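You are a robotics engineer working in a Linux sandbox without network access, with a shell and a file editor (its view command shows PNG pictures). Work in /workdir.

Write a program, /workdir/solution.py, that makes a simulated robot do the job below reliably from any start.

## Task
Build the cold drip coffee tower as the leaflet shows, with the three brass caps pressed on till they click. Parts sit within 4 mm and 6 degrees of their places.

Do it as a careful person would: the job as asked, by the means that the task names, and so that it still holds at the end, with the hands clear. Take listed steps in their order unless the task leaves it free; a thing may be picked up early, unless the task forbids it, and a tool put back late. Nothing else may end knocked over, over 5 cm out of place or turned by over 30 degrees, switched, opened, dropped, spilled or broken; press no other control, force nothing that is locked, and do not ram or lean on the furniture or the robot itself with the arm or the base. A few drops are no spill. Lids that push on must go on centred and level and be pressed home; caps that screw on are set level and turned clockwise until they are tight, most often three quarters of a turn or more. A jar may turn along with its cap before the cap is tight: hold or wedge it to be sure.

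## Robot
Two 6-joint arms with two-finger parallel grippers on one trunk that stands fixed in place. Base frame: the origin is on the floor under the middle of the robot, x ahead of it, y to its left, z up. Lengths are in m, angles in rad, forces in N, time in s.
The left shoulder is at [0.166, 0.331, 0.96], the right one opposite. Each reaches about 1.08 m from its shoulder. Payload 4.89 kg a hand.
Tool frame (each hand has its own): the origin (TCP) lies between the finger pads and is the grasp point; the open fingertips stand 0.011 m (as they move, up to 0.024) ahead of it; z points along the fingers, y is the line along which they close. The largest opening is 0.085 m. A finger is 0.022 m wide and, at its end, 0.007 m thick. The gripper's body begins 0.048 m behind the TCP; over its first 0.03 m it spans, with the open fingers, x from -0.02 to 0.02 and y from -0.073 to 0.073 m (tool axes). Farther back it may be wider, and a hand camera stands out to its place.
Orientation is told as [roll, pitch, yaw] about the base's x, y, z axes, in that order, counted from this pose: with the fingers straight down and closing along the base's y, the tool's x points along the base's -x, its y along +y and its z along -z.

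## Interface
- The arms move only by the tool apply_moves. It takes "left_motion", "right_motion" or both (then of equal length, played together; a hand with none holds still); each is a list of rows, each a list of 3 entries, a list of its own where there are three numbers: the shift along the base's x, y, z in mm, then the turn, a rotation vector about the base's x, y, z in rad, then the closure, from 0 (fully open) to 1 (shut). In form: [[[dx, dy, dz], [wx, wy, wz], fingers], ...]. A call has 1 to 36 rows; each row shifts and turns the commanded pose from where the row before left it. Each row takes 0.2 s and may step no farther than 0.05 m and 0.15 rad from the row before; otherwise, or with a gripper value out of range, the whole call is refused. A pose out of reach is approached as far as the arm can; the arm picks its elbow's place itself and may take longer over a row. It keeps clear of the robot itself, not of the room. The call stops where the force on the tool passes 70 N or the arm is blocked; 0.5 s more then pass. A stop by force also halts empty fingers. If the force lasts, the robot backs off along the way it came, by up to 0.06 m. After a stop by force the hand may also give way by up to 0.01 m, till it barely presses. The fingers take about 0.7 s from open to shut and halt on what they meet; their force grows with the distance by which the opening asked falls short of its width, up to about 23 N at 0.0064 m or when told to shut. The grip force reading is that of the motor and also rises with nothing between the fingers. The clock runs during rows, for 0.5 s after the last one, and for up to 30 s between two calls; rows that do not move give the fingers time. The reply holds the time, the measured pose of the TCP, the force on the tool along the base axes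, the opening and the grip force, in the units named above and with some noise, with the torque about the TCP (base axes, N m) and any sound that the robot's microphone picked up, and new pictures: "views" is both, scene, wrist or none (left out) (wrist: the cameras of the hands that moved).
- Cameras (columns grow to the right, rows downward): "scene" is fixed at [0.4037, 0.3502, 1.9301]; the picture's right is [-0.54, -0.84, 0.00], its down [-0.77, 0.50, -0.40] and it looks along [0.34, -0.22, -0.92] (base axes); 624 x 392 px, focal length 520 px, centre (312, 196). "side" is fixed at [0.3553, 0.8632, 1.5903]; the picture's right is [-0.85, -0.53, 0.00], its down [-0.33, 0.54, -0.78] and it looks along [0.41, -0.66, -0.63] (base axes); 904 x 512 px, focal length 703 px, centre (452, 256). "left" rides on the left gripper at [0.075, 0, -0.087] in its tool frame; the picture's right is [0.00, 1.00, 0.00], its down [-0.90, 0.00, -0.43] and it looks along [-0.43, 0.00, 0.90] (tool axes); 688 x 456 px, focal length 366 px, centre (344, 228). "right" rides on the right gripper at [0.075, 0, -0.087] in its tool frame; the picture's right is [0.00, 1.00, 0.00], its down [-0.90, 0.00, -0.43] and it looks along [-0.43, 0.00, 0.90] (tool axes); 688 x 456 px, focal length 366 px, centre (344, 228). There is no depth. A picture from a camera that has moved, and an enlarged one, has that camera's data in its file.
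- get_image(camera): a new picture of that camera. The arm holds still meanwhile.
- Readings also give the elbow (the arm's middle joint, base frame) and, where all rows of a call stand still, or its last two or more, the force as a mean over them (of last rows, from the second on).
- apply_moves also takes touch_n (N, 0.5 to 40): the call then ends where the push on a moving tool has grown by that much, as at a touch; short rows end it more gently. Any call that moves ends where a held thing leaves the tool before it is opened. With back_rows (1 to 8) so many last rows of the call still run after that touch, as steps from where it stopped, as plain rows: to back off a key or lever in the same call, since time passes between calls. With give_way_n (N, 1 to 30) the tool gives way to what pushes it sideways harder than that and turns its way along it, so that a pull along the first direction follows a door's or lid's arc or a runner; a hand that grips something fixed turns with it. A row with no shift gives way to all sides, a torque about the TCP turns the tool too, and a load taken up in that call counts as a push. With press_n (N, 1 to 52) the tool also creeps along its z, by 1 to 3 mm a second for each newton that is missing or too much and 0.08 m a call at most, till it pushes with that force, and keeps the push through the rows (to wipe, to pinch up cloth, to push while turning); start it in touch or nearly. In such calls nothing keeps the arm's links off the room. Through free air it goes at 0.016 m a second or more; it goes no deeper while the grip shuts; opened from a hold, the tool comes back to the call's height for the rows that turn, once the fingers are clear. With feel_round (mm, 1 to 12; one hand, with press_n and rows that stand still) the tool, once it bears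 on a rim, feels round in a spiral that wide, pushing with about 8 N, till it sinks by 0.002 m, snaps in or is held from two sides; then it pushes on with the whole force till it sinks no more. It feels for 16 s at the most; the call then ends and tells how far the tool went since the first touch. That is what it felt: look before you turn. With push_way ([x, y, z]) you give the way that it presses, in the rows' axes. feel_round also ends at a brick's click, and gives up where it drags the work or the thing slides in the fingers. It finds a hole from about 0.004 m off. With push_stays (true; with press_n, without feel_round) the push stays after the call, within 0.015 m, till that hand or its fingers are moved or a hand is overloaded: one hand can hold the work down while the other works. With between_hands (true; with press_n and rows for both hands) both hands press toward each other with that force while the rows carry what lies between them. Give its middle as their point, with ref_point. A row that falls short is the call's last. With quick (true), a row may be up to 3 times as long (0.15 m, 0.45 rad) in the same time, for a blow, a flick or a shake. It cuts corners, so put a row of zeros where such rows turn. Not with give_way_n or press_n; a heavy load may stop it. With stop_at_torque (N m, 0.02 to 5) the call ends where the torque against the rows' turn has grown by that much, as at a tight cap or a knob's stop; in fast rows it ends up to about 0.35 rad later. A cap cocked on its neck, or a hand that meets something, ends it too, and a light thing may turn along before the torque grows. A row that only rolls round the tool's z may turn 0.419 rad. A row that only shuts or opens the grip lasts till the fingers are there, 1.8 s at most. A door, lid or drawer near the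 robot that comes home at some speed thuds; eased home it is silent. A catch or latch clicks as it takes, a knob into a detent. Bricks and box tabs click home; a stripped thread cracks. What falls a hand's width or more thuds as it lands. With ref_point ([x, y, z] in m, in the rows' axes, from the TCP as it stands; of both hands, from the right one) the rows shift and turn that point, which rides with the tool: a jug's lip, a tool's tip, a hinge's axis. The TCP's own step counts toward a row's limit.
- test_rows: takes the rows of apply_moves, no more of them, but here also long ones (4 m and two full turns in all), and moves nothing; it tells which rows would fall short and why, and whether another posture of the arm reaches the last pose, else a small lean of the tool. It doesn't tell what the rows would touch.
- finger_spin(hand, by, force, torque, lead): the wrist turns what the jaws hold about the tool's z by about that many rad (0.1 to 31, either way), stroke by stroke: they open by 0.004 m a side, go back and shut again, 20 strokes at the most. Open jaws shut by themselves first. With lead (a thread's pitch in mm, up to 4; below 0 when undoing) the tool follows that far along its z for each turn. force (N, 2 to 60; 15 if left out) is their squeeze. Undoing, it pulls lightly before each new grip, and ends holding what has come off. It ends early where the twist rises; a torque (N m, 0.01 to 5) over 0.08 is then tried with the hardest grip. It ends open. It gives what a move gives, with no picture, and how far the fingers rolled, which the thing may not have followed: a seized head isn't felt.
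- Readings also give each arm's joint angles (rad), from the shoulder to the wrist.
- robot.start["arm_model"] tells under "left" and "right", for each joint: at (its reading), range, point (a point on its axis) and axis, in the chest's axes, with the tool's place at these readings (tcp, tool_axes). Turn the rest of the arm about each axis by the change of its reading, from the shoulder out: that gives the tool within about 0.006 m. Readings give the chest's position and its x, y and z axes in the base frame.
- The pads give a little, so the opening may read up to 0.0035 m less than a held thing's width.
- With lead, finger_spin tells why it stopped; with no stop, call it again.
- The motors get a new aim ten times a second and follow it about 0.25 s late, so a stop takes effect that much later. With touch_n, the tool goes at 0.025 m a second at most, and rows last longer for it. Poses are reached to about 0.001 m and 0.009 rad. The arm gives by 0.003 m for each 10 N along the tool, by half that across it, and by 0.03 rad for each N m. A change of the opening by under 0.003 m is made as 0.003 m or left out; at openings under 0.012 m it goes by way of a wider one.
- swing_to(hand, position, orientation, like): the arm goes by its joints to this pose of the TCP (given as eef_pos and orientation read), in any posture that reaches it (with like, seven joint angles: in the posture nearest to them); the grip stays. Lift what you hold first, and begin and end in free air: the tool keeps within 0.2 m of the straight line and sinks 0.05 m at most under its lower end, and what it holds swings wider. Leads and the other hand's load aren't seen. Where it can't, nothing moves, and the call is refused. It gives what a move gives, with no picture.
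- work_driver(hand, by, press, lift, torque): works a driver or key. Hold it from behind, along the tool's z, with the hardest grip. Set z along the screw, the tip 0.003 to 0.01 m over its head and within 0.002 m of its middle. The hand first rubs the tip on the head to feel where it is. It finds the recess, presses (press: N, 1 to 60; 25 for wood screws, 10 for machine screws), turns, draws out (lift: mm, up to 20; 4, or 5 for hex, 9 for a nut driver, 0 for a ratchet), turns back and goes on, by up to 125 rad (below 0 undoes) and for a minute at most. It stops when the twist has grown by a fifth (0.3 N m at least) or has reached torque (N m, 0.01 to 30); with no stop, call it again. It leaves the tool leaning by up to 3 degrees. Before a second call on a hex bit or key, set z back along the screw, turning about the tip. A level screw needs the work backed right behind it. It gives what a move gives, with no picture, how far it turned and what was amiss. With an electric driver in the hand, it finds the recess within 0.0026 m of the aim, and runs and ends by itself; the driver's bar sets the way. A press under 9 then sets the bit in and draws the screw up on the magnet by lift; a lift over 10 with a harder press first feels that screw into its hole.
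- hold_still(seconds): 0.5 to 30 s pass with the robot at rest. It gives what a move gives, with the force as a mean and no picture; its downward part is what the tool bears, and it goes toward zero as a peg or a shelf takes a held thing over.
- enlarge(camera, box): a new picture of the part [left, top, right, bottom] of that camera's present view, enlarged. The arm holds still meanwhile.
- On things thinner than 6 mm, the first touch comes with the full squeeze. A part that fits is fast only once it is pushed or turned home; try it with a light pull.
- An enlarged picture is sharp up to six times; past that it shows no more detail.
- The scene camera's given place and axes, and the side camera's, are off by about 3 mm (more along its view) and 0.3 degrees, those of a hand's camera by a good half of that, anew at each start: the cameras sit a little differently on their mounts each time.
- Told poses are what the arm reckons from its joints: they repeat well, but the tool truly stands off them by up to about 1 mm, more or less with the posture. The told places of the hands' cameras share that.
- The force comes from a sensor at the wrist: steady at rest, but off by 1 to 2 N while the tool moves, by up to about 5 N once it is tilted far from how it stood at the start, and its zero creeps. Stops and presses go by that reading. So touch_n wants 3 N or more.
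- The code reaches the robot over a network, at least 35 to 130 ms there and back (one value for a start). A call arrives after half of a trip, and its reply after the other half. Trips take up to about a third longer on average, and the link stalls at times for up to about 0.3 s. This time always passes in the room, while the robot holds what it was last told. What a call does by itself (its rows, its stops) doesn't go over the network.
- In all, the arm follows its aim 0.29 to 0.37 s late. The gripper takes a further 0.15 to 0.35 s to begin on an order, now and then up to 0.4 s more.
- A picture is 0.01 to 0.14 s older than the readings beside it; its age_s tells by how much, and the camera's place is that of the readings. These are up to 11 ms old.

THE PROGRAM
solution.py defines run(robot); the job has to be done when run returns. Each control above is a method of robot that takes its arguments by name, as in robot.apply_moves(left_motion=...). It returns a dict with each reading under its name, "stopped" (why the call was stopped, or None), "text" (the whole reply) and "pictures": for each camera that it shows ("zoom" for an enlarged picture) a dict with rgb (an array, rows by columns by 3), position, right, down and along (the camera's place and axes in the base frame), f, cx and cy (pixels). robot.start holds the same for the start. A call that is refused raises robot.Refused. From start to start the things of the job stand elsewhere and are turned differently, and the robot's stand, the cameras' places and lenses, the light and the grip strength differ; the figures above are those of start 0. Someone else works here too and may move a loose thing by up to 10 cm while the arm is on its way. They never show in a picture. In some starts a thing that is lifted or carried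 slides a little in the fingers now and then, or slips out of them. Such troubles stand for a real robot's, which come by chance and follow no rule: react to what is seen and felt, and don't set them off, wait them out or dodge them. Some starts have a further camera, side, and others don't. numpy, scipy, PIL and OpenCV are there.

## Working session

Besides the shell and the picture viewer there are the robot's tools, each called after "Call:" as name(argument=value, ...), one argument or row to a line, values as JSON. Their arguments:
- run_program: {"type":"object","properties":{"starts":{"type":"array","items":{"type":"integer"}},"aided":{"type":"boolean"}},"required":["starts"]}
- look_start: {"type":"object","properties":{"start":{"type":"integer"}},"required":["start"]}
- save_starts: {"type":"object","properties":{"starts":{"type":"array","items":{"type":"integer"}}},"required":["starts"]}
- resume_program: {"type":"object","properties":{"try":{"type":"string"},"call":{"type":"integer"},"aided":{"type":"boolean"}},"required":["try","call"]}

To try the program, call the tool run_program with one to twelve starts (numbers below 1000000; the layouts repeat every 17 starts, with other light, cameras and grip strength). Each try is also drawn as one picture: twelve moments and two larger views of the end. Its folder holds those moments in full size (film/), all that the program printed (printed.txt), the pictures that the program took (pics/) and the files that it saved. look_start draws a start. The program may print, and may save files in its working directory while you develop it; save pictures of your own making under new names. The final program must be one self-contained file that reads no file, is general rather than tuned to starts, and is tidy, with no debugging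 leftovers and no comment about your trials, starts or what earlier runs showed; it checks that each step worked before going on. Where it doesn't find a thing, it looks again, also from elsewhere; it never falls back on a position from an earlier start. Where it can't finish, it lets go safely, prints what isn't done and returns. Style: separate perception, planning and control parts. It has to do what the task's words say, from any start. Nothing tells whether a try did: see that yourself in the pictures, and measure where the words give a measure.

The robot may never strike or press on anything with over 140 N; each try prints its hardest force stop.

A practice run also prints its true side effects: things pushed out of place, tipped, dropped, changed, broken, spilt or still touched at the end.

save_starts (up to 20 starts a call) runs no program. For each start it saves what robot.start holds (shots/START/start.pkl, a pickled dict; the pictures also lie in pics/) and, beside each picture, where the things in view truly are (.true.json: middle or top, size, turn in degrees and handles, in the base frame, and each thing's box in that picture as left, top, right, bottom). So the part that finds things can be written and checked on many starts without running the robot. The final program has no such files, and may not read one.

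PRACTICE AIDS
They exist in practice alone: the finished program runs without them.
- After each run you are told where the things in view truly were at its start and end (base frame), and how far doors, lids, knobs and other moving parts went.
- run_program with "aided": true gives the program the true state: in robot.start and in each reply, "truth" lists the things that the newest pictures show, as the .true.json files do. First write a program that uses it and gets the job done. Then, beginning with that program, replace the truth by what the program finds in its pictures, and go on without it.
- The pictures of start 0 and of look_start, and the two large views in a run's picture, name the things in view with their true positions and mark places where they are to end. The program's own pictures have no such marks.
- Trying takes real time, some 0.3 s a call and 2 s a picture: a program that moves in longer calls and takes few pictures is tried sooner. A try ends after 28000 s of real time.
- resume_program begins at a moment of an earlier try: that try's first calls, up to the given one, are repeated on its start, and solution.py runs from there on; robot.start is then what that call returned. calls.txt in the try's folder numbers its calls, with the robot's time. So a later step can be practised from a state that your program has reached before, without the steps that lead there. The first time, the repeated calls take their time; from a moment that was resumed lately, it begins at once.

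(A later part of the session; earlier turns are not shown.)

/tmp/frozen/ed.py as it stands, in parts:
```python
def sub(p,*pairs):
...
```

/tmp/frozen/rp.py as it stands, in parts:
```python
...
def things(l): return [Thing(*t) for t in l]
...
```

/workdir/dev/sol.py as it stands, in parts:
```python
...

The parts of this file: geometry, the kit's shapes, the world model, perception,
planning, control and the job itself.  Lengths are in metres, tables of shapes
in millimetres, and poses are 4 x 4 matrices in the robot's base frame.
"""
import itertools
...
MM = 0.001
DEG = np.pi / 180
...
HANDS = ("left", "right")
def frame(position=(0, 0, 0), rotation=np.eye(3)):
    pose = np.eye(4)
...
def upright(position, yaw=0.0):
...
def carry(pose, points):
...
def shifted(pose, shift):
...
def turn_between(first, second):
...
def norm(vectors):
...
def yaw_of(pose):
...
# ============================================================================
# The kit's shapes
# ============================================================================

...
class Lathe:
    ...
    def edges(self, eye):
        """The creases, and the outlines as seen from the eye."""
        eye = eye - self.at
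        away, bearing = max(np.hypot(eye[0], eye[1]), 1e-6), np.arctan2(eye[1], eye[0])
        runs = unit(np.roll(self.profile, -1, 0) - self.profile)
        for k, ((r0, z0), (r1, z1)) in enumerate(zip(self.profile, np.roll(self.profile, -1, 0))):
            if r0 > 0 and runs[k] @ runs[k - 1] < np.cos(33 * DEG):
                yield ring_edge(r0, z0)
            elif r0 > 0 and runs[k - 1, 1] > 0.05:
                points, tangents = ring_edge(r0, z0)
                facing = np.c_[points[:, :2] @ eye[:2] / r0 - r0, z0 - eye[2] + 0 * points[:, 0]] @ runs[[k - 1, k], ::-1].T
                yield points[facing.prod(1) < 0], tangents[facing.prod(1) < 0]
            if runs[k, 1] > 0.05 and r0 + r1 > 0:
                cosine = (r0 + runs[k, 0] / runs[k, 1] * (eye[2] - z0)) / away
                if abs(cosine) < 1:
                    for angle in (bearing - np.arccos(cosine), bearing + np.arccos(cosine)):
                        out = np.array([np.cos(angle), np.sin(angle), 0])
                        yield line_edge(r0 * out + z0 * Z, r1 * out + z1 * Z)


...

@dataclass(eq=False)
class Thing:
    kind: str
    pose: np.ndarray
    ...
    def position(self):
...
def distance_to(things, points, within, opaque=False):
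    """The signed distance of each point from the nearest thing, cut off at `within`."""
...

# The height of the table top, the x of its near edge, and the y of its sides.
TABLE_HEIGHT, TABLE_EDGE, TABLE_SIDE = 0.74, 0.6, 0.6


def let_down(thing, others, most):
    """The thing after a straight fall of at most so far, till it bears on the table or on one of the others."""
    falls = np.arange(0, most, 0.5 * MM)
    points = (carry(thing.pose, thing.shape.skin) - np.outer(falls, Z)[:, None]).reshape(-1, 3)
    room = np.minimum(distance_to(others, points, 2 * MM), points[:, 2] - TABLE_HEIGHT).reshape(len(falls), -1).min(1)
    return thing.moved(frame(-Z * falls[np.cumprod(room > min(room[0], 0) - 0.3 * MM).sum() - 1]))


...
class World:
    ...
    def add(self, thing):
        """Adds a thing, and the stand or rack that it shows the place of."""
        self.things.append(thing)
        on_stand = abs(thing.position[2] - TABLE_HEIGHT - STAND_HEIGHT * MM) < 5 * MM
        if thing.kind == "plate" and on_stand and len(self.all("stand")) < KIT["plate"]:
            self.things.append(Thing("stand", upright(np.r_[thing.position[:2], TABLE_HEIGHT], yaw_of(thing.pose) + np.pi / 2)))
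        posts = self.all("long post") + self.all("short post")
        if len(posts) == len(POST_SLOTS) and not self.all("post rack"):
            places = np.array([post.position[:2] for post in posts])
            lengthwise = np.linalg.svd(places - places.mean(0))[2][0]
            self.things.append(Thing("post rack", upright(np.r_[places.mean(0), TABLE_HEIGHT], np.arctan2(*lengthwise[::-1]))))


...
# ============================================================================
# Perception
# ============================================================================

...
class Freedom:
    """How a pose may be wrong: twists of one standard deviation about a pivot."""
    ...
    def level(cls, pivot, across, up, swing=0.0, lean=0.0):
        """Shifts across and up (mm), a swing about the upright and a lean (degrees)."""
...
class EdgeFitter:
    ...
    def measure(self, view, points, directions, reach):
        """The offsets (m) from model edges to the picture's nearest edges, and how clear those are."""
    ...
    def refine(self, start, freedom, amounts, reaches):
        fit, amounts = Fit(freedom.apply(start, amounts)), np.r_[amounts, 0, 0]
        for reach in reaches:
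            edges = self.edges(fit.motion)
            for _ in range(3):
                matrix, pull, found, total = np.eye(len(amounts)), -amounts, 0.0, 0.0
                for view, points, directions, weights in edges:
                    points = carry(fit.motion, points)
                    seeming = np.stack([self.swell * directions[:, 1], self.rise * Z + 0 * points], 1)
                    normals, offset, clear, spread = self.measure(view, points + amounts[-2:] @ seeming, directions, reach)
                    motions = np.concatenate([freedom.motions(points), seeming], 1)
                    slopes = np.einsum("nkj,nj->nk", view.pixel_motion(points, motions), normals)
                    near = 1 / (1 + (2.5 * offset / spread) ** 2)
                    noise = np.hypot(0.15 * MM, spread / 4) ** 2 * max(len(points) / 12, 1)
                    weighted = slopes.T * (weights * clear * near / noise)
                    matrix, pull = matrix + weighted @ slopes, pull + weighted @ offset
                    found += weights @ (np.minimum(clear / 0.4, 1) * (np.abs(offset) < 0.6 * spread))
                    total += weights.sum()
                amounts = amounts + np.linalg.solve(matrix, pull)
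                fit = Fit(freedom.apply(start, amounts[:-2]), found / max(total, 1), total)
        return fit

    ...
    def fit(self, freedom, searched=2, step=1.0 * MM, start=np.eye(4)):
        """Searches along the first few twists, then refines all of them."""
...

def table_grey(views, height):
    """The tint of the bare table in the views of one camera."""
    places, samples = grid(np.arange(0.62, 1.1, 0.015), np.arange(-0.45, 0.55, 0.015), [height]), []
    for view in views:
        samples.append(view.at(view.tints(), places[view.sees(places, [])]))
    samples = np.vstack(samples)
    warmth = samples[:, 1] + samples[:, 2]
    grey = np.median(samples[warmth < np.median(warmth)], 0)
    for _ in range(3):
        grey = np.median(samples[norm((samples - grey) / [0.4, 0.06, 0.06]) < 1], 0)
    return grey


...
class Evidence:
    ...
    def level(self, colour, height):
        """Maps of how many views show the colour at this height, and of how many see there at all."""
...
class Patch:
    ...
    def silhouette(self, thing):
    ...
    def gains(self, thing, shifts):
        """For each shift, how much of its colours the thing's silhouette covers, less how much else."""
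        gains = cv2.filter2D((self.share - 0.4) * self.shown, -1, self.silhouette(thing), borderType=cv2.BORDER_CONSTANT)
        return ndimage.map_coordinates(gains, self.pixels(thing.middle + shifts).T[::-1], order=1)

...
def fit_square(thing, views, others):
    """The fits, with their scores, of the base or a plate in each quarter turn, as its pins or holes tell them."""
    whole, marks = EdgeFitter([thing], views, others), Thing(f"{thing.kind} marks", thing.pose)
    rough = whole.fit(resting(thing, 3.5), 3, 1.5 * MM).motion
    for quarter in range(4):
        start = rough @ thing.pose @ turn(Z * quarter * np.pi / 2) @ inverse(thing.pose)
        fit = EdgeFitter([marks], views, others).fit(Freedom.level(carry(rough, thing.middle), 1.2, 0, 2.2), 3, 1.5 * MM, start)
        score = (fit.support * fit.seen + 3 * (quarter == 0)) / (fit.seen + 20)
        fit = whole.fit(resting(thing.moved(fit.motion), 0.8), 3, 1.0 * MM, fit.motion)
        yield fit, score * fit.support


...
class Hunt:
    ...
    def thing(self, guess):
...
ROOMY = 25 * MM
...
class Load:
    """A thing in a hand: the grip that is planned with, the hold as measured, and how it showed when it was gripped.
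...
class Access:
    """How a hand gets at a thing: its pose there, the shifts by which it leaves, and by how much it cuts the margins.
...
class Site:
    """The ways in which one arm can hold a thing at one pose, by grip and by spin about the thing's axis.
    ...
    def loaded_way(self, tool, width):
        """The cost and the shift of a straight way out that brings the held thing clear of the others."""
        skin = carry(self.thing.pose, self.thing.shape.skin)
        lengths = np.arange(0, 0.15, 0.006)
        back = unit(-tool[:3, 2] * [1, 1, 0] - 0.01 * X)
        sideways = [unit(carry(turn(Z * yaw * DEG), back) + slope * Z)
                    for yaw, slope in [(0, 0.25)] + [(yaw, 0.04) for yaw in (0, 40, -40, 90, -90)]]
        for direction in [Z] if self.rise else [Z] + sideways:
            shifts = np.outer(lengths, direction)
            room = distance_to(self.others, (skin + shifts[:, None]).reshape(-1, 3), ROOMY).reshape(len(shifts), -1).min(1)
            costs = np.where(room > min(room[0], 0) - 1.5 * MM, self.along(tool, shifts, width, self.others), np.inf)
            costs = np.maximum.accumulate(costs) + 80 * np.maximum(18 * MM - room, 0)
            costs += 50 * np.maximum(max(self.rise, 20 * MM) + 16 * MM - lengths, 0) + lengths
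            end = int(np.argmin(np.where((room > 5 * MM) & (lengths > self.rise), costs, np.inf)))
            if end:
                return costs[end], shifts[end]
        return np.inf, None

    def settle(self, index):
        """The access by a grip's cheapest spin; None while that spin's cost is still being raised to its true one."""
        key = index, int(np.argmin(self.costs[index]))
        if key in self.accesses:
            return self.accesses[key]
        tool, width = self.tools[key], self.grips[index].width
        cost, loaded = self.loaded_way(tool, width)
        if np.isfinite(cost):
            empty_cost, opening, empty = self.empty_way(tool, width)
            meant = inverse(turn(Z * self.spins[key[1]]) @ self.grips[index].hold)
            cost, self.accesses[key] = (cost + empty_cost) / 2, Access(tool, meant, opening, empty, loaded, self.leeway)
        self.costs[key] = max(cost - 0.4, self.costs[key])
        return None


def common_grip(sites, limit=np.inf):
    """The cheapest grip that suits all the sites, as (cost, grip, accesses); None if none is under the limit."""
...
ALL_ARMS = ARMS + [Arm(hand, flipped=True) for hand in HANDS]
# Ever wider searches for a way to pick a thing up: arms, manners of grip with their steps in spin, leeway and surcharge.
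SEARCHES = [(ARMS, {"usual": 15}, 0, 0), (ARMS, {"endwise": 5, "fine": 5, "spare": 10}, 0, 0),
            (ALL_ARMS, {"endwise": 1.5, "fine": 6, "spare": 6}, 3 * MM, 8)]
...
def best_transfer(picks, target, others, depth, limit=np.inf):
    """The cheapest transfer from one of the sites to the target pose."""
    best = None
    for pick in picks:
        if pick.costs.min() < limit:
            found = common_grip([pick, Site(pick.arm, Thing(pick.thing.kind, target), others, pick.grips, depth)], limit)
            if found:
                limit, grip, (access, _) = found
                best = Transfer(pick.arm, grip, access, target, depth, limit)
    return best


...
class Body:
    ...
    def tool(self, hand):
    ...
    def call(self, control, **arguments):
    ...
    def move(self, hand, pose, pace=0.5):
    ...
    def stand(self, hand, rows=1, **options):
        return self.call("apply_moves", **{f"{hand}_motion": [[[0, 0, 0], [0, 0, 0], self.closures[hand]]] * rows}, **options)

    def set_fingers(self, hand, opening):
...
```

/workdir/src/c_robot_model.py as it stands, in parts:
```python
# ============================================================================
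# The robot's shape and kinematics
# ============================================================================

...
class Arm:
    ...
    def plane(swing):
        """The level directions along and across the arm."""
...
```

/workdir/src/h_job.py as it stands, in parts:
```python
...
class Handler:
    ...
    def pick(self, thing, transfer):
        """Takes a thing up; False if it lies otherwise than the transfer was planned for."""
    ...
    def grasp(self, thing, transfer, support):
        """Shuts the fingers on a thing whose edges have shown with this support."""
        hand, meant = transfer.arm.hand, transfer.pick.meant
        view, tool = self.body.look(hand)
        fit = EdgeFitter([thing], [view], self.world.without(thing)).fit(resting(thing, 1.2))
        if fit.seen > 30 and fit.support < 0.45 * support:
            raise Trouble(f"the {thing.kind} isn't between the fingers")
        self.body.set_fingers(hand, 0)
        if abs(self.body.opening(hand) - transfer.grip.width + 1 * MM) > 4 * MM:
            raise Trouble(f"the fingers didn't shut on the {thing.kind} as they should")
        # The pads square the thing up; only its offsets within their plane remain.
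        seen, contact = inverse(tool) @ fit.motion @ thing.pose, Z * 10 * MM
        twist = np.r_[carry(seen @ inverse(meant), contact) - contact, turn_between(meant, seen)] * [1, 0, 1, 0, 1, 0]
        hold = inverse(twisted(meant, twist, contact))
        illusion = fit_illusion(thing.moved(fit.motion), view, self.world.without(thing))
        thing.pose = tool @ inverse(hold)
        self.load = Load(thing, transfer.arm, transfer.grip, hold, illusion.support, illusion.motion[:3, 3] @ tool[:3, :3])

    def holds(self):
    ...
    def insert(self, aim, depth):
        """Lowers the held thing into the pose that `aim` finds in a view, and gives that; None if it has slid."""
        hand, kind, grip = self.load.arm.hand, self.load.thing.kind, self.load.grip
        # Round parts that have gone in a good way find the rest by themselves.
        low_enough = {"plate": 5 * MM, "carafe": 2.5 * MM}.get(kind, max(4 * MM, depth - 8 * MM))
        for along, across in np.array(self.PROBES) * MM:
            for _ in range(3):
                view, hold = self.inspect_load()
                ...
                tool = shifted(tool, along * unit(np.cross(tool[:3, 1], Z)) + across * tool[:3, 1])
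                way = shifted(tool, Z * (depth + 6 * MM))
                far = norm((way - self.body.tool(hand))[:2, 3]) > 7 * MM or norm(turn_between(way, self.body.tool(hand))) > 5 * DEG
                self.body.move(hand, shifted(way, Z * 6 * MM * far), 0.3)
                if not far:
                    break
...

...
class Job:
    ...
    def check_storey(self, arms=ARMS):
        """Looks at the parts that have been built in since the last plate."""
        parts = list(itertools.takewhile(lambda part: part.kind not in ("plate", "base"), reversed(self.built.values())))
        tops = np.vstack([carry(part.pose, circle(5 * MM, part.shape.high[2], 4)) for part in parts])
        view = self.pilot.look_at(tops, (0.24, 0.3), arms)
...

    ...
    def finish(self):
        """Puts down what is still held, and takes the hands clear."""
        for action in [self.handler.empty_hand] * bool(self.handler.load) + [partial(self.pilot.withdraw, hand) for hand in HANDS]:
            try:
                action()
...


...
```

```bash
cd /workdir && cat src/e_hunting.py; awk 'length>120{print FILENAME": "FNR": "length}' src/*.py
```

```text
def ray_lengths(origins, ways, things, opaque=False):
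    """How far each ray goes till it meets a thing or the table's plane."""
    ends = np.minimum((origins[:, 2] - TABLE_HEIGHT) / np.maximum(-ways[:, 2], 1e-3), 0.9)
    lengths, going = np.zeros(len(ways)), np.arange(len(ways))
    while len(going):
        room = distance_to(things, origins[going] + lengths[going, None] * ways[going], 40 * MM, opaque)
        going, room = going[room > 0.4 * MM], room[room > 0.4 * MM]
        lengths[going] += np.maximum(room, 1.2 * MM)
        going = going[lengths[going] < ends[going]]
    return np.minimum(lengths, ends)


class Terrain:
    """The heights of what a falling thing may land on.

    Its layers: under the racks and plates, and over all; then both again with widened holes and without thin things.
    """

    CORNER, CELL, CELLS = np.float32([0.48, -0.78]), np.float32(3 * MM), np.array([260, 520])

    def __init__(self, things):
        cells = self.CORNER + self.CELL * (grid(*map(np.arange, self.CELLS)) + 0.5)
        origins = np.vstack([np.c_[cells, np.full(len(cells), TABLE_HEIGHT + ceiling)] for ceiling in (0.05, 0.5)])
        tops = origins[:, 2] - ray_lengths(origins, np.tile(-Z, (len(origins), 1)), things)
        tops = np.float32(tops).reshape(-1, *self.CELLS)
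        self.layers = np.concatenate([tops, ndimage.minimum_filter(tops, (1, 3, 3))])

    def under(self, points, layers):
        cells = np.clip(((points[..., :2] - self.CORNER) / self.CELL).astype(int), 0, self.CELLS - 1)
        return self.layers[layers, cells[..., 0], cells[..., 1]]


def spread_out(points, count):
    """So many of the points, as far from each other as may be."""
    kept, away = [], norm(points) + 1
    for _ in range(min(count, len(points))):
        kept.append(np.argmax(away))
        away = np.minimum(away, norm(points - points[kept[-1]]))
    return points[kept]


def drawn_evenly(weights, count):
    return np.searchsorted(np.cumsum(weights), (np.arange(count) + 0.5) / count * weights.sum())


class Template:
    """How a kind of thing looks from a direction in its x-z plane, as points about its middle.

    The points on edges come first, with their tangents; then follow points of its colours.
    """

    RANGE = 0.28

    def __init__(self, kind, slant, count):
        shape, itself = SHAPES[kind], [Thing(kind, np.eye(4))]
        toward = carry(turn(Y * slant * DEG), Z)
        eye = shape.middle + self.RANGE * toward
        points, tangents, _, weights = shape.outline(eye)
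        weights = weights * in_sight(eye, points, itself)
        # Edges that lie on each other in the picture count as one.
        flat, normals = (points - eye) / ((points - eye) @ toward)[:, None], unit(np.cross(points - eye, tangents))
        alike = np.exp(-(norm(flat[:, None] - flat) * self.RANGE / (2.5 * MM)) ** 2) * (normals @ normals.T) ** 8
        weights = weights ** 2 / (alike @ weights + 1e-9)
        on_edges = drawn_evenly(weights, count)
        self.length, self.tangents, self.colours, points = weights.sum(), np.float32(tangents[on_edges]), [], [points[on_edges]]
        for solid in shape.solids:
            seen = in_sight(eye, solid.skin(), itself)
            if seen.any():
                points.append(solid.skin()[drawn_evenly(seen, count // 4)])
                self.colours += [list(COLOURS).index(solid.colour)] * (count // 4)
        self.points = np.float32(np.vstack(points) - shape.middle)


template = cache(Template)


class Clues:
    """What a view shows beyond the known things, as planes at half size: edges by their direction, then colours.

    The planes come in several spreads (pixels), and tell by how much a place stands out.
    """

    DIRECTIONS, SPREADS = 8, (5, 2, 1)

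    def __init__(self, view, known):
        self.view, self.size = view, view.size // 2
        clear = 1 - view.robot_mask()
        depths, printed = self.known_surfaces(known)
        self.depths = self.halved(depths * clear, cv2.INTER_NEAREST) + np.float32(6 * MM)
        self.depths[[0, -1]] = self.depths[:, [0, -1]] = 0
        trust = clear * (1 - 0.6 * printed)
        edges = [plane * trust for plane in self.strange_edges(known)]
        colours = [np.float32(view.share(colour)) * trust * (1 - view.mask(known, colour)) for colour in COLOURS]
        self.planes = {}
        for spread in self.SPREADS:
            lines = [self.widened(plane, spread, spread) for plane in edges]
            areas = [self.widened(plane, spread // 2, spread) for plane in colours]
            self.planes[spread] = np.float16([plane - cv2.blur(plane, (25, 25)) - 0.03 for plane in lines]
                                             + [(plane - plane.mean() - 0.1) * (1 - plane.mean()) ** 4 for plane in areas])

    def halved(self, plane, interpolation=cv2.INTER_AREA):
        return cv2.resize(plane, tuple(self.size), interpolation=interpolation)

    def widened(self, plane, radius, blur):
        disc = cv2.getStructuringElement(cv2.MORPH_ELLIPSE, (2 * radius + 1,) * 2)
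        return self.halved(cv2.GaussianBlur(cv2.dilate(plane, disc), (0, 0), blur / 2))

    def known_surfaces(self, known):
        """For each pixel, the depth of what is known there, and whether that is the leaflet with its drawings."""
        view = self.view
        rows, columns = (np.arange(2, size, 4) for size in view.size[::-1])
        rays = np.c_[(grid(rows, columns)[:, ::-1] - view.centre) / view.focal, np.ones(len(rows) * len(columns))]
        ways = unit(rays) @ view.camera[:3, :3].T
        lengths = ray_lengths(np.tile(view.eye, (len(rays), 1)), ways, known, opaque=True)
        printed = distance_to(World(known).all("leaflet"), view.eye + lengths[:, None] * ways, 2 * MM) < 1 * MM
        return [cv2.resize(cv2.dilate(np.float32(plane).reshape(len(rows), -1), np.ones((2, 2))), tuple(view.size),
                           interpolation=cv2.INTER_NEAREST) for plane in (lengths / norm(rays), printed)]

    def strange_edges(self, known):
        """For each direction of their normals, how clear the edges are that belong to no known thing."""
        view, dashes = self.view, np.zeros((0, 2, 2))
        for _, points, directions, _ in EdgeFitter(known, [view]).edges(np.eye(4)):
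            dashes = view.project(points[:, None] + directions[:, :1] * [[-5 * MM], [5 * MM]])[0]
        runs, (xx, xy, yy) = unit(dashes[:, 1] - dashes[:, 0]), cv2.split(view.tensor(1))
        for angle in np.arange(self.DIRECTIONS) * np.pi / self.DIRECTIONS:
            nx, ny = np.float32([np.cos(angle), np.sin(angle)])
            across = xx * nx * nx + 2 * xy * nx * ny + yy * ny * ny
            plane = np.maximum(4 * across - 3 * (xx + yy), 0) / (xx + yy + FAINT_EDGE ** 2)
            cv2.polylines(plane, list(np.int32(dashes[np.abs(runs @ [nx, ny]) < 0.5])), False, 0, 5)
            yield plane

    def match(self, look, middles, axes, spread):
        """How well a template fits at each of these places in the camera's frame, and the share of it that is seen."""
        count, (width, height) = len(look.tangents), map(int, self.size)
        x, y, z = axes.transpose(1, 0, 2) @ look.points.T + middles.T[..., None]
        tx, ty, tz = axes.transpose(1, 0, 2) @ look.tangents.T
        x, y = x / z, y / z
        columns, rows = (np.clip((self.view.focal * slope + float(centre)) / 2, 0, size - 1).astype(np.int32)
                         for slope, centre, size in zip((x, y), self.view.centre, (width, height)))
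        cells = rows * width + columns
        seen = self.depths.take(cells) > z
        turns = cv2.phase(tx - x[:, :count] * tz, ty - y[:, :count] * tz) / np.pi + 0.5
        cells[:, :count] += (turns * self.DIRECTIONS + 0.5).astype(np.int32) % self.DIRECTIONS * width * height
        cells[:, count:] += (self.DIRECTIONS + np.int32(look.colours)) * width * height
        values = np.float32(self.planes[spread].take(cells)) * seen
        return values[:, :count].mean(1) + 0.5 * values[:, count:].mean(1), seen.mean(1)

    def rate(self, kind, middles, axes, spread, count):
        """The evidence for a thing at each of these places, and the share of it that would be seen."""
        view, rating = self.view, np.zeros((2, len(middles)))
        pixels, depths = view.project(middles)
        framed = view.frames(pixels, -10) & (depths > SHAPES[kind].radius / 2 + 0.05)
        middles, axes = np.float32((middles - view.eye) @ view.camera[:3, :3]), np.float32(view.camera[:3, :3].T @ axes)
        slants = np.zeros(len(middles), int)
        if kind not in YAW_PERIODS:
            toward, along = -unit(middles), axes[..., 2]
            slants = 6 * np.round(np.arccos(np.clip(np.sum(toward * along, 1), -1, 1)) / (6 * DEG)).astype(int)
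            across = unit(np.cross(along, toward))
            axes = np.stack([np.cross(across, along), across, along], -1)
        for slant in np.unique(slants[framed]):
            look, chosen = template(kind, slant, count), np.flatnonzero(framed & (slants == slant))
            for rows in np.array_split(chosen, len(chosen) * count // 100000 + 1):
                rating[:, rows] = self.match(look, middles[rows], axes[rows], spread)
            nearness = np.minimum(Template.RANGE / depths[chosen], 1.3)
            rating[0, chosen] *= (look.length / template(kind, 48, count).length) ** 0.85 * nearness ** 0.5
        return rating


class Hunt:
    """Looks through ever more views for a lost thing, which may lie anyhow and on anything.

    A guess is a row of six: the thing's middle, the level rotation vector that tips it, and its spin.
    """

    # Stage by stage: how many guesses are kept, the clues' spread, and the sizes (mm) of the changes that are tried.
    STAGES = [(300, 5, (4, 3)), (100, 2, (3, 2, 1.5)), (25, 1, (2, 1.5, 1, 0.7, 0.5))]
    # The evidence by which one view bears a guess out; less will do for glass and steel.
    ENOUGH = {"cap": 0.6, "spreader": 0.4, "stopper": 0.4, "chamber": 0.22, "globe": 0.2, "funnel": 0.22, "base": 0.2}

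    def __init__(self, kind, known):
        self.kind, self.shape, self.known, self.terrain = kind, SHAPES[kind], known, Terrain(known)
        self.leans, self.lever = np.array(REST_LEANS[kind]) * DEG, 0.6 * self.shape.radius
        self.chance, self.clues, self.guesses = np.random.default_rng(0), [], np.zeros((0, 6))
        self.enough, self.checked = self.ENOUGH.get(kind, 0.28), np.zeros((0, 3))

    @staticmethod
    def axes(guesses):
        return (Rotation.from_rotvec(guesses[:, 3:] * [1, 1, 0]) * Rotation.from_rotvec(guesses[:, 3:] * Z)).as_matrix()

    def thing(self, guess):
        return Thing(self.kind, frame(guess[:3], self.axes(guess[None])[0]) @ frame(-self.shape.middle))

    def scattered(self, view, count):
        """Guesses all over what the view shows, each let down onto the terrain."""
        chance, is_round = self.chance, self.kind not in YAW_PERIODS
        places = chance.uniform((TABLE_EDGE, -0.68, 0), (1.15, 0.68, 0), (4 * count, 3))
        layers = chance.integers(len(self.terrain.layers), size=len(places))
        places[:, 2] = self.terrain.under(places, layers) + 15 * MM
        shown = np.flatnonzero(view.frames(view.project(places)[0], -10) & (norm(places - view.eye) < 0.5))[:count]
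        places, layers, count = places[shown] * [1, 1, 0], layers[shown], len(shown)
        propped = np.arccos(chance.uniform(-0.6, 1, count)) if is_round else chance.exponential(12 * DEG, count)
        leans = np.where(chance.random(count) < 0.5, chance.choice(self.leans, count), propped)
        ways, spins = chance.uniform(0, 2 * np.pi, (2, count))
        guesses = np.c_[places, leans * np.cos(ways), leans * np.sin(ways), spins]
        skin = spread_out(self.shape.skin - self.shape.middle, 40)
        for rows in np.array_split(np.arange(count), count // 4000 + 1):
            points = np.float32(skin @ self.axes(guesses[rows]).transpose(0, 2, 1) + places[rows, None])
            guesses[rows, 2] = (self.terrain.under(points, layers[rows, None]) - points[..., 2]).max(1, initial=0)
        return guesses

    def scores(self, guesses, clues, spread, count):
        """The evidence for the guesses, a little less for those that would have to be propped up."""
        axes = self.axes(guesses)
        evidence = sum(each.rate(self.kind, guesses[:, :3], axes, spread, count)[0] for each in clues)
        return evidence * (1 - 0.15 * self.propped(guesses))

    def propped(self, guesses):
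        """From 0 for a lean at which the thing rests by itself, to 1 for leans far from these."""
        return np.minimum(np.abs(norm(guesses[:, 3:5])[:, None] - self.leans).min(1) / (6 * DEG), 1)

    def plausible(self, guesses, scores):
        """The scores, lessened for guesses that float, cut into what is known, or lean with nothing to prop them."""
        spokes = (self.shape.skin - self.shape.middle) @ self.axes(guesses).transpose(0, 2, 1)
        points = guesses[:, None, :3] + spokes
        room = distance_to(self.known, points.reshape(-1, 3), 20 * MM).reshape(points.shape[:2])
        misfit = np.maximum(np.abs(np.minimum(room, points[..., 2] - TABLE_HEIGHT).min(1) - 0.5 * MM) - 2.5 * MM, 0)
        level = np.ptp(self.terrain.under(points + 0.15 * spokes, 1), axis=1) < 2 * MM
        return scores - 20 * misfit - 0.3 * np.abs(scores) * level * self.propped(guesses)

    def best_distinct(self, guesses, scores, count):
        guesses, kept = guesses[np.argsort(-scores)[:60 * count]], []
        axes = self.axes(guesses)
        marks = np.c_[guesses[:, :3], self.lever * axes[..., 2], self.lever * axes[..., 0] * (self.kind in YAW_PERIODS)]
        while len(guesses) and len(kept) < count:
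            kept.append(guesses[0])
            others = norm(marks - marks[0]) > 8 * MM
            guesses, marks = guesses[others], marks[others]
        return np.array(kept)

    def improved(self, guesses, spread, size):
        """For each guess the best of some chance changes, and its score.  Half of the changes keep its lean."""
        rows, tries = np.arange(len(guesses))[:, None], min(12000 // len(guesses), 500)
        changes = self.chance.normal(0, size, (len(guesses), tries, 6)) * self.chance.uniform(0.3, 1, (tries, 1))
        sight = unit(guesses[:, None, :3] - self.clues[-1].view.eye)
        changes[..., :3] += 2 * sight * np.sum(changes[..., :3] * sight, -1, keepdims=True)
        changes[..., 3:] /= self.lever
        changes[:, 0] = 0
        trials = guesses[:, None] + changes
        trials[:, ::2, 3:5] = unit(trials[:, ::2, 3:5]) * norm(guesses[:, None, None, 3:5])
        scores = self.scores(trials.reshape(-1, 6), self.clues, spread, 128 if spread == 1 else 64).reshape(-1, tries)
        leaders = np.c_[np.argsort(-scores, 1)[:, :3], 2 * scores[:, ::2].argmax(1), 0 * rows]
        trials, scores = trials[rows, leaders], scores[rows, leaders]
        scores = self.plausible(trials.reshape(-1, 6), scores.ravel()).reshape(scores.shape)
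        return trials[rows[:, 0], scores.argmax(1)], scores.max(1)

    def add(self, view):
        """Takes a further view into account; the guesses are then sorted, the best first."""
        self.clues.append(Clues(view, self.known))
        fresh = self.scattered(view, 600000)
        fresh = fresh[np.argsort(-self.scores(fresh, self.clues[-1:], 5, 24))[:20000]]
        guesses = np.vstack([self.guesses, fresh])
        if len(guesses):
            scores = self.scores(guesses, self.clues, 5, 64)
            for count, spread, sizes in self.STAGES:
                guesses = self.best_distinct(guesses, scores, count)
                for size in sizes:
                    guesses, scores = self.improved(guesses, spread, size * MM)
            self.guesses = self.best_distinct(guesses, scores, len(guesses))

    def witnesses(self, guess, least):
        """The views that see much of the guess and show at least so much evidence for that."""
        evidence, seen = np.hstack([each.rate(self.kind, guess[None, :3], self.axes(guess[None]), 1, 128)
                                    for each in self.clues])
        return [each.view for each, good in zip(self.clues, (seen > 0.35) & (evidence > least * seen)) if good]

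    def checks(self, guess):
        return np.sum(norm(self.checked - guess[:3]) < 0.5 * self.shape.radius + 10 * MM)

    def suspect(self, fussiness):
        """The best guess that is worth a look from elsewhere, and the eyes that have seen it; None if there is none."""
        for guess in self.guesses:
            views = self.witnesses(guess, fussiness * self.enough)
            if views and self.checks(guess) < min(len(views), 3):
                self.checked = np.vstack([self.checked, guess[:3]])
                return self.thing(guess), [view.eye for view in views]
        return None

    def grounded(self, thing):
        """The thing brought to bear on what is under it, where that takes only a little lift or fall."""
        lowered = let_down(thing.moved(frame(6 * MM * Z)), self.known, 12 * MM)
        return lowered if apart(thing.pose, lowered.pose) < 5.2 * MM else thing

    def sighting(self, guess, views):
        """The guess as the views show it; where it all but rests by itself, it is made to."""
        lean = self.leans[np.argmin(np.abs(self.leans - norm(guess[3:5])))]
        if abs(lean - norm(guess[3:5])) > (15 if self.kind == "cap" else 2.5) * DEG:
            return confirm(self.thing(guess), views, self.known)
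        resting_guess = np.r_[guess[:3], lean * unit(guess[3:5]), guess[5]]
        sighting = confirm(self.grounded(self.thing(resting_guess)), views, self.known)
        sighting.thing = self.grounded(sighting.thing)
        return sighting

    def catch(self):
        """The thing, once views from two sides bear one of the best guesses out; else None."""
        for guess in self.guesses[:3]:
            views = self.witnesses(guess, self.enough)
            sights = unit(np.reshape([view.eye for view in views], (-1, 3)) - guess[:3])
            if np.min(sights @ sights.T, initial=1) < np.cos((8 if self.checks(guess) else 25) * DEG):
                sighting = self.sighting(guess, views)
                settled = self.checks(guess) > 1 or not sighting.ambiguous
                if sighting.support > 0.3 and sighting.colour > 0.16 and settled:
                    return sighting.thing
        return None


class Hopes:
    """For places just over the table and over what stands on it, how likely it is that what is sought is there."""

    def __init__(self, terrain, lost=()):
        level = grid(np.arange(TABLE_EDGE + 0.02, 1.13, 0.02), np.arange(-0.64, 0.65, 0.02), [0])
        self.places = np.unique(np.vstack([level + np.outer(terrain.under(level, layer) + 12 * MM, Z)
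                                           for layer in (0, 1)]).round(4), axis=0)
        self.weights = np.where(self.places[:, 2] < TABLE_HEIGHT + 0.1, 0.01, 0.002)
        for thing, (spread, weight) in itertools.product(lost, [(0.025, 10), (0.09, 1), (0.2, 0.1)]):
            below = self.places[:, 2] < thing.middle[2] + 0.05
            self.weights += weight * below * np.exp(-(norm((self.places - thing.middle)[:, :2]) / spread) ** 2)

    def next_places(self, views, things):
        """The likeliest patch of the places that the views haven't shown."""
        weights = self.weights * (distance_to(things, self.places + 10 * MM * Z, 20 * MM) > 12 * MM)
        for view in views:
            framed = view.frames(view.project(self.places)[0], 30) & (norm(self.places - view.eye) < 0.5)
            weights[framed & view.sees(self.places, things)] *= 0.003
        close = norm(self.places[:, None] - self.places) < 0.07
        aimed = close[np.argmax(close @ weights)]
        aimed = aimed & (weights > 0.1 * weights[aimed].max())
        self.weights[aimed] *= 0.15
        return self.places[aimed]
src/b_shapes.py: 74: 124
src/b_shapes.py: 334: 128
src/b_shapes.py: 339: 127
src/d_perception.py: 242: 123
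src/e_finding.py: 173: 121
src/e_finding.py: 215: 128
src/e_hunting.py: 67: 128
src/e_hunting.py: 101: 123
src/f_planning.py: 212: 123
src/f_planning.py: 297: 121
src/f_planning.py: 325: 121
src/g_control.py: 140: 126
src/h_job.py: 205: 123
src/h_job.py: 270: 131
src/h_job.py: 366: 121
src/h_job.py: 475: 131
```

```bash
cd /workdir && python - <<'E'
import sys; sys.path.insert(0,'dev')
from ed import sub
BAR='# '+'='*76+'\n'
def head(t): return BAR+'# '+t+'\n'+BAR
sub('src/a_geometry.py',
('''The parts of this file: geometry, the kit's shapes, the world model, perception,
planning, control and the job itself.  Lengths are in metres, tables of shapes
in millimetres, and poses are 4 x 4 matrices in the robot's base frame.
''','''The parts of this file: geometry, models (of the kit, the table and the robot),
perception, planning, control and the job itself.  Lengths are in metres, tables
of shapes in millimetres, and poses are 4 x 4 matrices in the robot's base frame.
'''))
sub('src/b_shapes.py',
("# The kit's shapes\n","# Models: the kit's shapes\n"),
('''                facing = np.c_[points[:, :2] @ eye[:2] / r0 - r0, z0 - eye[2] + 0 * points[:, 0]] @ runs[[k - 1, k], ::-1].T
                yield points[facing.prod(1) < 0], tangents[facing.prod(1) < 0]
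''','''                sights = np.c_[points[:, :2] @ eye[:2] / r0 - r0, np.full(len(points), z0 - eye[2])]
                grazed = np.prod(sights @ runs[[k - 1, k], ::-1].T, 1) < 0
                yield points[grazed], tangents[grazed]
'''),
('''@dataclass(eq=False)
class Thing:
''',head("Models: the things on the table, and the leaflet's steps")+'''
# The height of the table top, the x of its near edge, and the y of its sides.
TABLE_HEIGHT, TABLE_EDGE, TABLE_SIDE = 0.74, 0.6, 0.6


@dataclass(eq=False)
class Thing:
    """A part of the kit or a fixture; `placed` once it is built into the tower."""
'''),
('''# The height of the table top, the x of its near edge, and the y of its sides.
TABLE_HEIGHT, TABLE_EDGE, TABLE_SIDE = 0.74, 0.6, 0.6


def let_down''','''def let_down'''),
('''            self.things.append(Thing("stand", upright(np.r_[thing.position[:2], TABLE_HEIGHT], yaw_of(thing.pose) + np.pi / 2)))
''','''            pose = upright(np.r_[thing.position[:2], TABLE_HEIGHT], yaw_of(thing.pose) + np.pi / 2)
            self.things.append(Thing("stand", pose))
'''),
('''            self.things.append(Thing("post rack", upright(np.r_[places.mean(0), TABLE_HEIGHT], np.arctan2(*lengthwise[::-1]))))
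''','''            pose = upright(np.r_[places.mean(0), TABLE_HEIGHT], np.arctan2(*lengthwise[::-1]))
            self.things.append(Thing("post rack", pose))
'''))
sub('src/c_robot_model.py',("# The robot's shape and kinematics\n","# Models: the robot's shape and kinematics\n"))
sub('src/d_perception.py',("# Perception\n","# Perception: views, and fitting shapes to their edges\n"),
('''                    normals, offset, clear, spread = self.measure(view, points + amounts[-2:] @ seeming, directions, reach)
''','''                    shown = points + amounts[-2:] @ seeming
                    normals, offset, clear, spread = self.measure(view, shown, directions, reach)
'''))
sub('src/e_finding.py',
('def table_grey(',head('Perception: finding the kit, and measuring parts at rest, in the hand and in the tower')+'\ndef table_grey('),
('''        gains = cv2.filter2D((self.share - 0.4) * self.shown, -1, self.silhouette(thing), borderType=cv2.BORDER_CONSTANT)
''','''        worth = (self.share - 0.4) * self.shown
        gains = cv2.filter2D(worth, -1, self.silhouette(thing), borderType=cv2.BORDER_CONSTANT)
'''),
('''    for quarter in range(4):
        start = rough''','''    freedom = Freedom.level(carry(rough, thing.middle), 1.2, 0, 2.2)
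    for quarter in range(4):
        start = rough'''),
('.fit(Freedom.level(carry(rough, thing.middle), 1.2, 0, 2.2), 3, 1.5 * MM, start)','.fit(freedom, 3, 1.5 * MM, start)'))
sub('src/e_hunting.py',
('def ray_lengths(',head('Perception: hunting for a thing that has fallen or been moved')+'\ndef ray_lengths('),
('''        self.length, self.tangents, self.colours, points = weights.sum(), np.float32(tangents[on_edges]), [], [points[on_edges]]
''','''        self.length, self.tangents = weights.sum(), np.float32(tangents[on_edges])
        self.colours, points = [], [points[on_edges]]
'''),
('''            self.planes[spread] = np.float16([plane - cv2.blur(plane, (25, 25)) - 0.03 for plane in lines]
                                             + [(plane - plane.mean() - 0.1) * (1 - plane.mean()) ** 4 for plane in areas])
''','''            self.planes[spread] = np.float16(
                [plane - cv2.blur(plane, (25, 25)) - 0.03 for plane in lines]
                + [(plane - plane.mean() - 0.1) * (1 - plane.mean()) ** 4 for plane in areas])
'''))
sub('src/f_planning.py',
('''            room = distance_to(self.others, (skin + shifts[:, None]).reshape(-1, 3), ROOMY).reshape(len(shifts), -1).min(1)
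''','''            points = (skin + shifts[:, None]).reshape(-1, 3)
            room = distance_to(self.others, points, ROOMY).reshape(len(shifts), -1).min(1)
'''),
('''            cost, self.accesses[key] = (cost + empty_cost) / 2, Access(tool, meant, opening, empty, loaded, self.leeway)
''','''            self.accesses[key] = Access(tool, meant, opening, empty, loaded, self.leeway)
            cost = (cost + empty_cost) / 2
'''),
('''            found = common_grip([pick, Site(pick.arm, Thing(pick.thing.kind, target), others, pick.grips, depth)], limit)
''','''            place = Site(pick.arm, Thing(pick.thing.kind, target), others, pick.grips, depth)
            found = common_grip([pick, place], limit)
'''),
('''# Ever wider searches for a way to pick a thing up: arms, manners of grip with their steps in spin, leeway and surcharge.
''','''# Ever wider searches for a way to pick a thing up: arms, manners of grip with their steps in spin, leeway, surcharge.
'''))
sub('src/g_control.py',
('''        return self.call("apply_moves", **{f"{hand}_motion": [[[0, 0, 0], [0, 0, 0], self.closures[hand]]] * rows}, **options)
''','''        motion = [[[0, 0, 0], [0, 0, 0], self.closures[hand]]] * rows
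        return self.call("apply_moves", **{f"{hand}_motion": motion}, **options)
'''))
sub('src/h_job.py',
('''        self.load = Load(thing, transfer.arm, transfer.grip, hold, illusion.support, illusion.motion[:3, 3] @ tool[:3, :3])
''','''        seeming_shift = illusion.motion[:3, 3] @ tool[:3, :3]
        self.load = Load(thing, transfer.arm, transfer.grip, hold, illusion.support, seeming_shift)
'''),
('''                way = shifted(tool, Z * (depth + 6 * MM))
                far = norm((way - self.body.tool(hand))[:2, 3]) > 7 * MM or norm(turn_between(way, self.body.tool(hand))) > 5 * DEG
                self.body.move(hand, shifted(way, Z * 6 * MM * far), 0.3)
''','''                present = self.body.tool(hand)
                far = norm((tool - present)[:2, 3]) > 7 * MM or norm(turn_between(tool, present)) > 5 * DEG
                self.body.move(hand, shifted(tool, Z * (depth + (12 if far else 6) * MM)), 0.3)
'''),
('''        for action in [self.handler.empty_hand] * bool(self.handler.load) + [partial(self.pilot.withdraw, hand) for hand in HANDS]:
''','''        actions = [self.handler.empty_hand] if self.handler.load else []
        for action in actions + [partial(self.pilot.withdraw, hand) for hand in HANDS]:
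'''),
('''        parts = list(itertools.takewhile(lambda part: part.kind not in ("plate", "base"), reversed(self.built.values())))
''','''        newest_first = reversed(self.built.values())
        parts = list(itertools.takewhile(lambda part: part.kind not in ("plate", "base"), newest_first))
'''))
E
python dev/build.py dev/dbg.py; awk 'length>120{print FILENAME": "FNR": "length}' src/*.py; python - <<'E'
import ast,re
s=open('/workdir/dev/sol.py').read(); t=ast.parse(s)
names=[n.name for n in ast.walk(t) if isinstance(n,(ast.FunctionDef,ast.ClassDef))]+[x.id for n in t.body if isinstance(n,ast.Assign) for y in n.targets for x in ast.walk(y) if isinstance(x,ast.Name)]
print([n for n in set(names) if len(re.findall(r'\b'+n+r'\b',s))<2], re.findall(r'\n\n\n\n+(.*)',s))
E
grep -n -B3 "^# =====" dev/sol.py | grep -v "^--" | awk 'NR<200' | grep -c . ; (OMP_NUM_THREADS=1 python /tmp/t23.py 0 1 2 3 4 5 6 7 8 > /tmp/a.txt 2>&1 &  OMP_NUM_THREADS=1 python /tmp/t23.py 9 10 11 12 13 14 15 16 > /tmp/b.txt 2>&1; wait); cat /tmp/a.txt /tmp/b.txt
```

```text
['run'] ['# ============================================================================']
60
0 [0.84 0.06] -89 28s upp:l0/2.2+l0/2.2 cap:l32/5.9
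1 [0.84 0.14] -86 4s cap:r68/5.7 cap:rE/4.8+l90/4.8 glo:r22/2.3+l22/2.2
2 [0.81 0.  ] -175 16s cap:r88/4.2+l68/4.9
3 [0.85 0.08] -90 3s upp:l0/2.1+l0/2.2
4 [0.89 0.04] 7 4s 
5 [0.88 0.05] -82 4s spr:r16/5.9+l22/2.5 upp:l0/2.2+l8/3.3
6 [ 0.85 -0.04] -83 14s upp:l4/2.4+l12/3.4 cap:l96/4.1+l68/5.0 cap:FAIL[ 1.01 -0.09]>rE/4.7+l76/4.9
7 [ 0.87 -0.07] -75 4s upp:l0/1.8+r0/2.3
8 [0.86 0.06] -90 3s upp:l0/2.2+l0/2.5
9 [0.89 0.03] -155 4s upp:l0/2.2+l12/3.4
10 [0.83 0.02] -90 4s upp:l0/2.2+l0/2.4 cap:l-76/5.6
11 [0.83 0.03] -165 3s cap:l90/4.0+l68/5.0 cap NONE
12 [0.86 0.02] -85 15s upp:l0/1.8+l4/2.6 cap:r68/5.6 cap:r92/6.3[ 0.86 -0.18]>rE/4.2+r90/4.7 needle NONE
13 [ 0.8  -0.02] -179 17s cap:r104/6.8[ 0.73 -0.16]>rE/4.1+l68/5.0 cap:rE/5.4+l76/4.7 sto:r20/6.4[ 1.04 -0.46]>r-20/7.5+r22/3.1
14 [0.87 0.04] -100 3s upp:l0/2.2+l0/2.8 cap:r76/5.6
15 [0.92 0.05] -1 5s upp:l0/2.2+l16/5.4 cap:r96/4.4+l68/5.2 glo:r22/2.3+l30/2.4
16 [0.86 0.09] -101 6s upp:l0/2.1+l0/2.1 cap:r90/5.6 sto:r-30/5.0+l22/3.1
```

```bash
cd /workdir && cat > dev/build.py <<'E'
import glob,sys
src='\n\n\n'.join(open(f).read().strip('\n') for f in sorted(glob.glob('/workdir/src/*.py')))+'\n'
open('/workdir/dev/sol.py','w').write(src)
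extra=''.join('\n\n'+open(f).read() for f in sys.argv[1:])
open('/workdir/solution.py','w').write(src+extra)
E
python dev/build.py dev/dbg.py && python -c "import sys; sys.path.insert(0,'dev'); import sol" && rm -rf /tmp/src_028 && cp -r src /tmp/src_028
```

```text
(no output)
```

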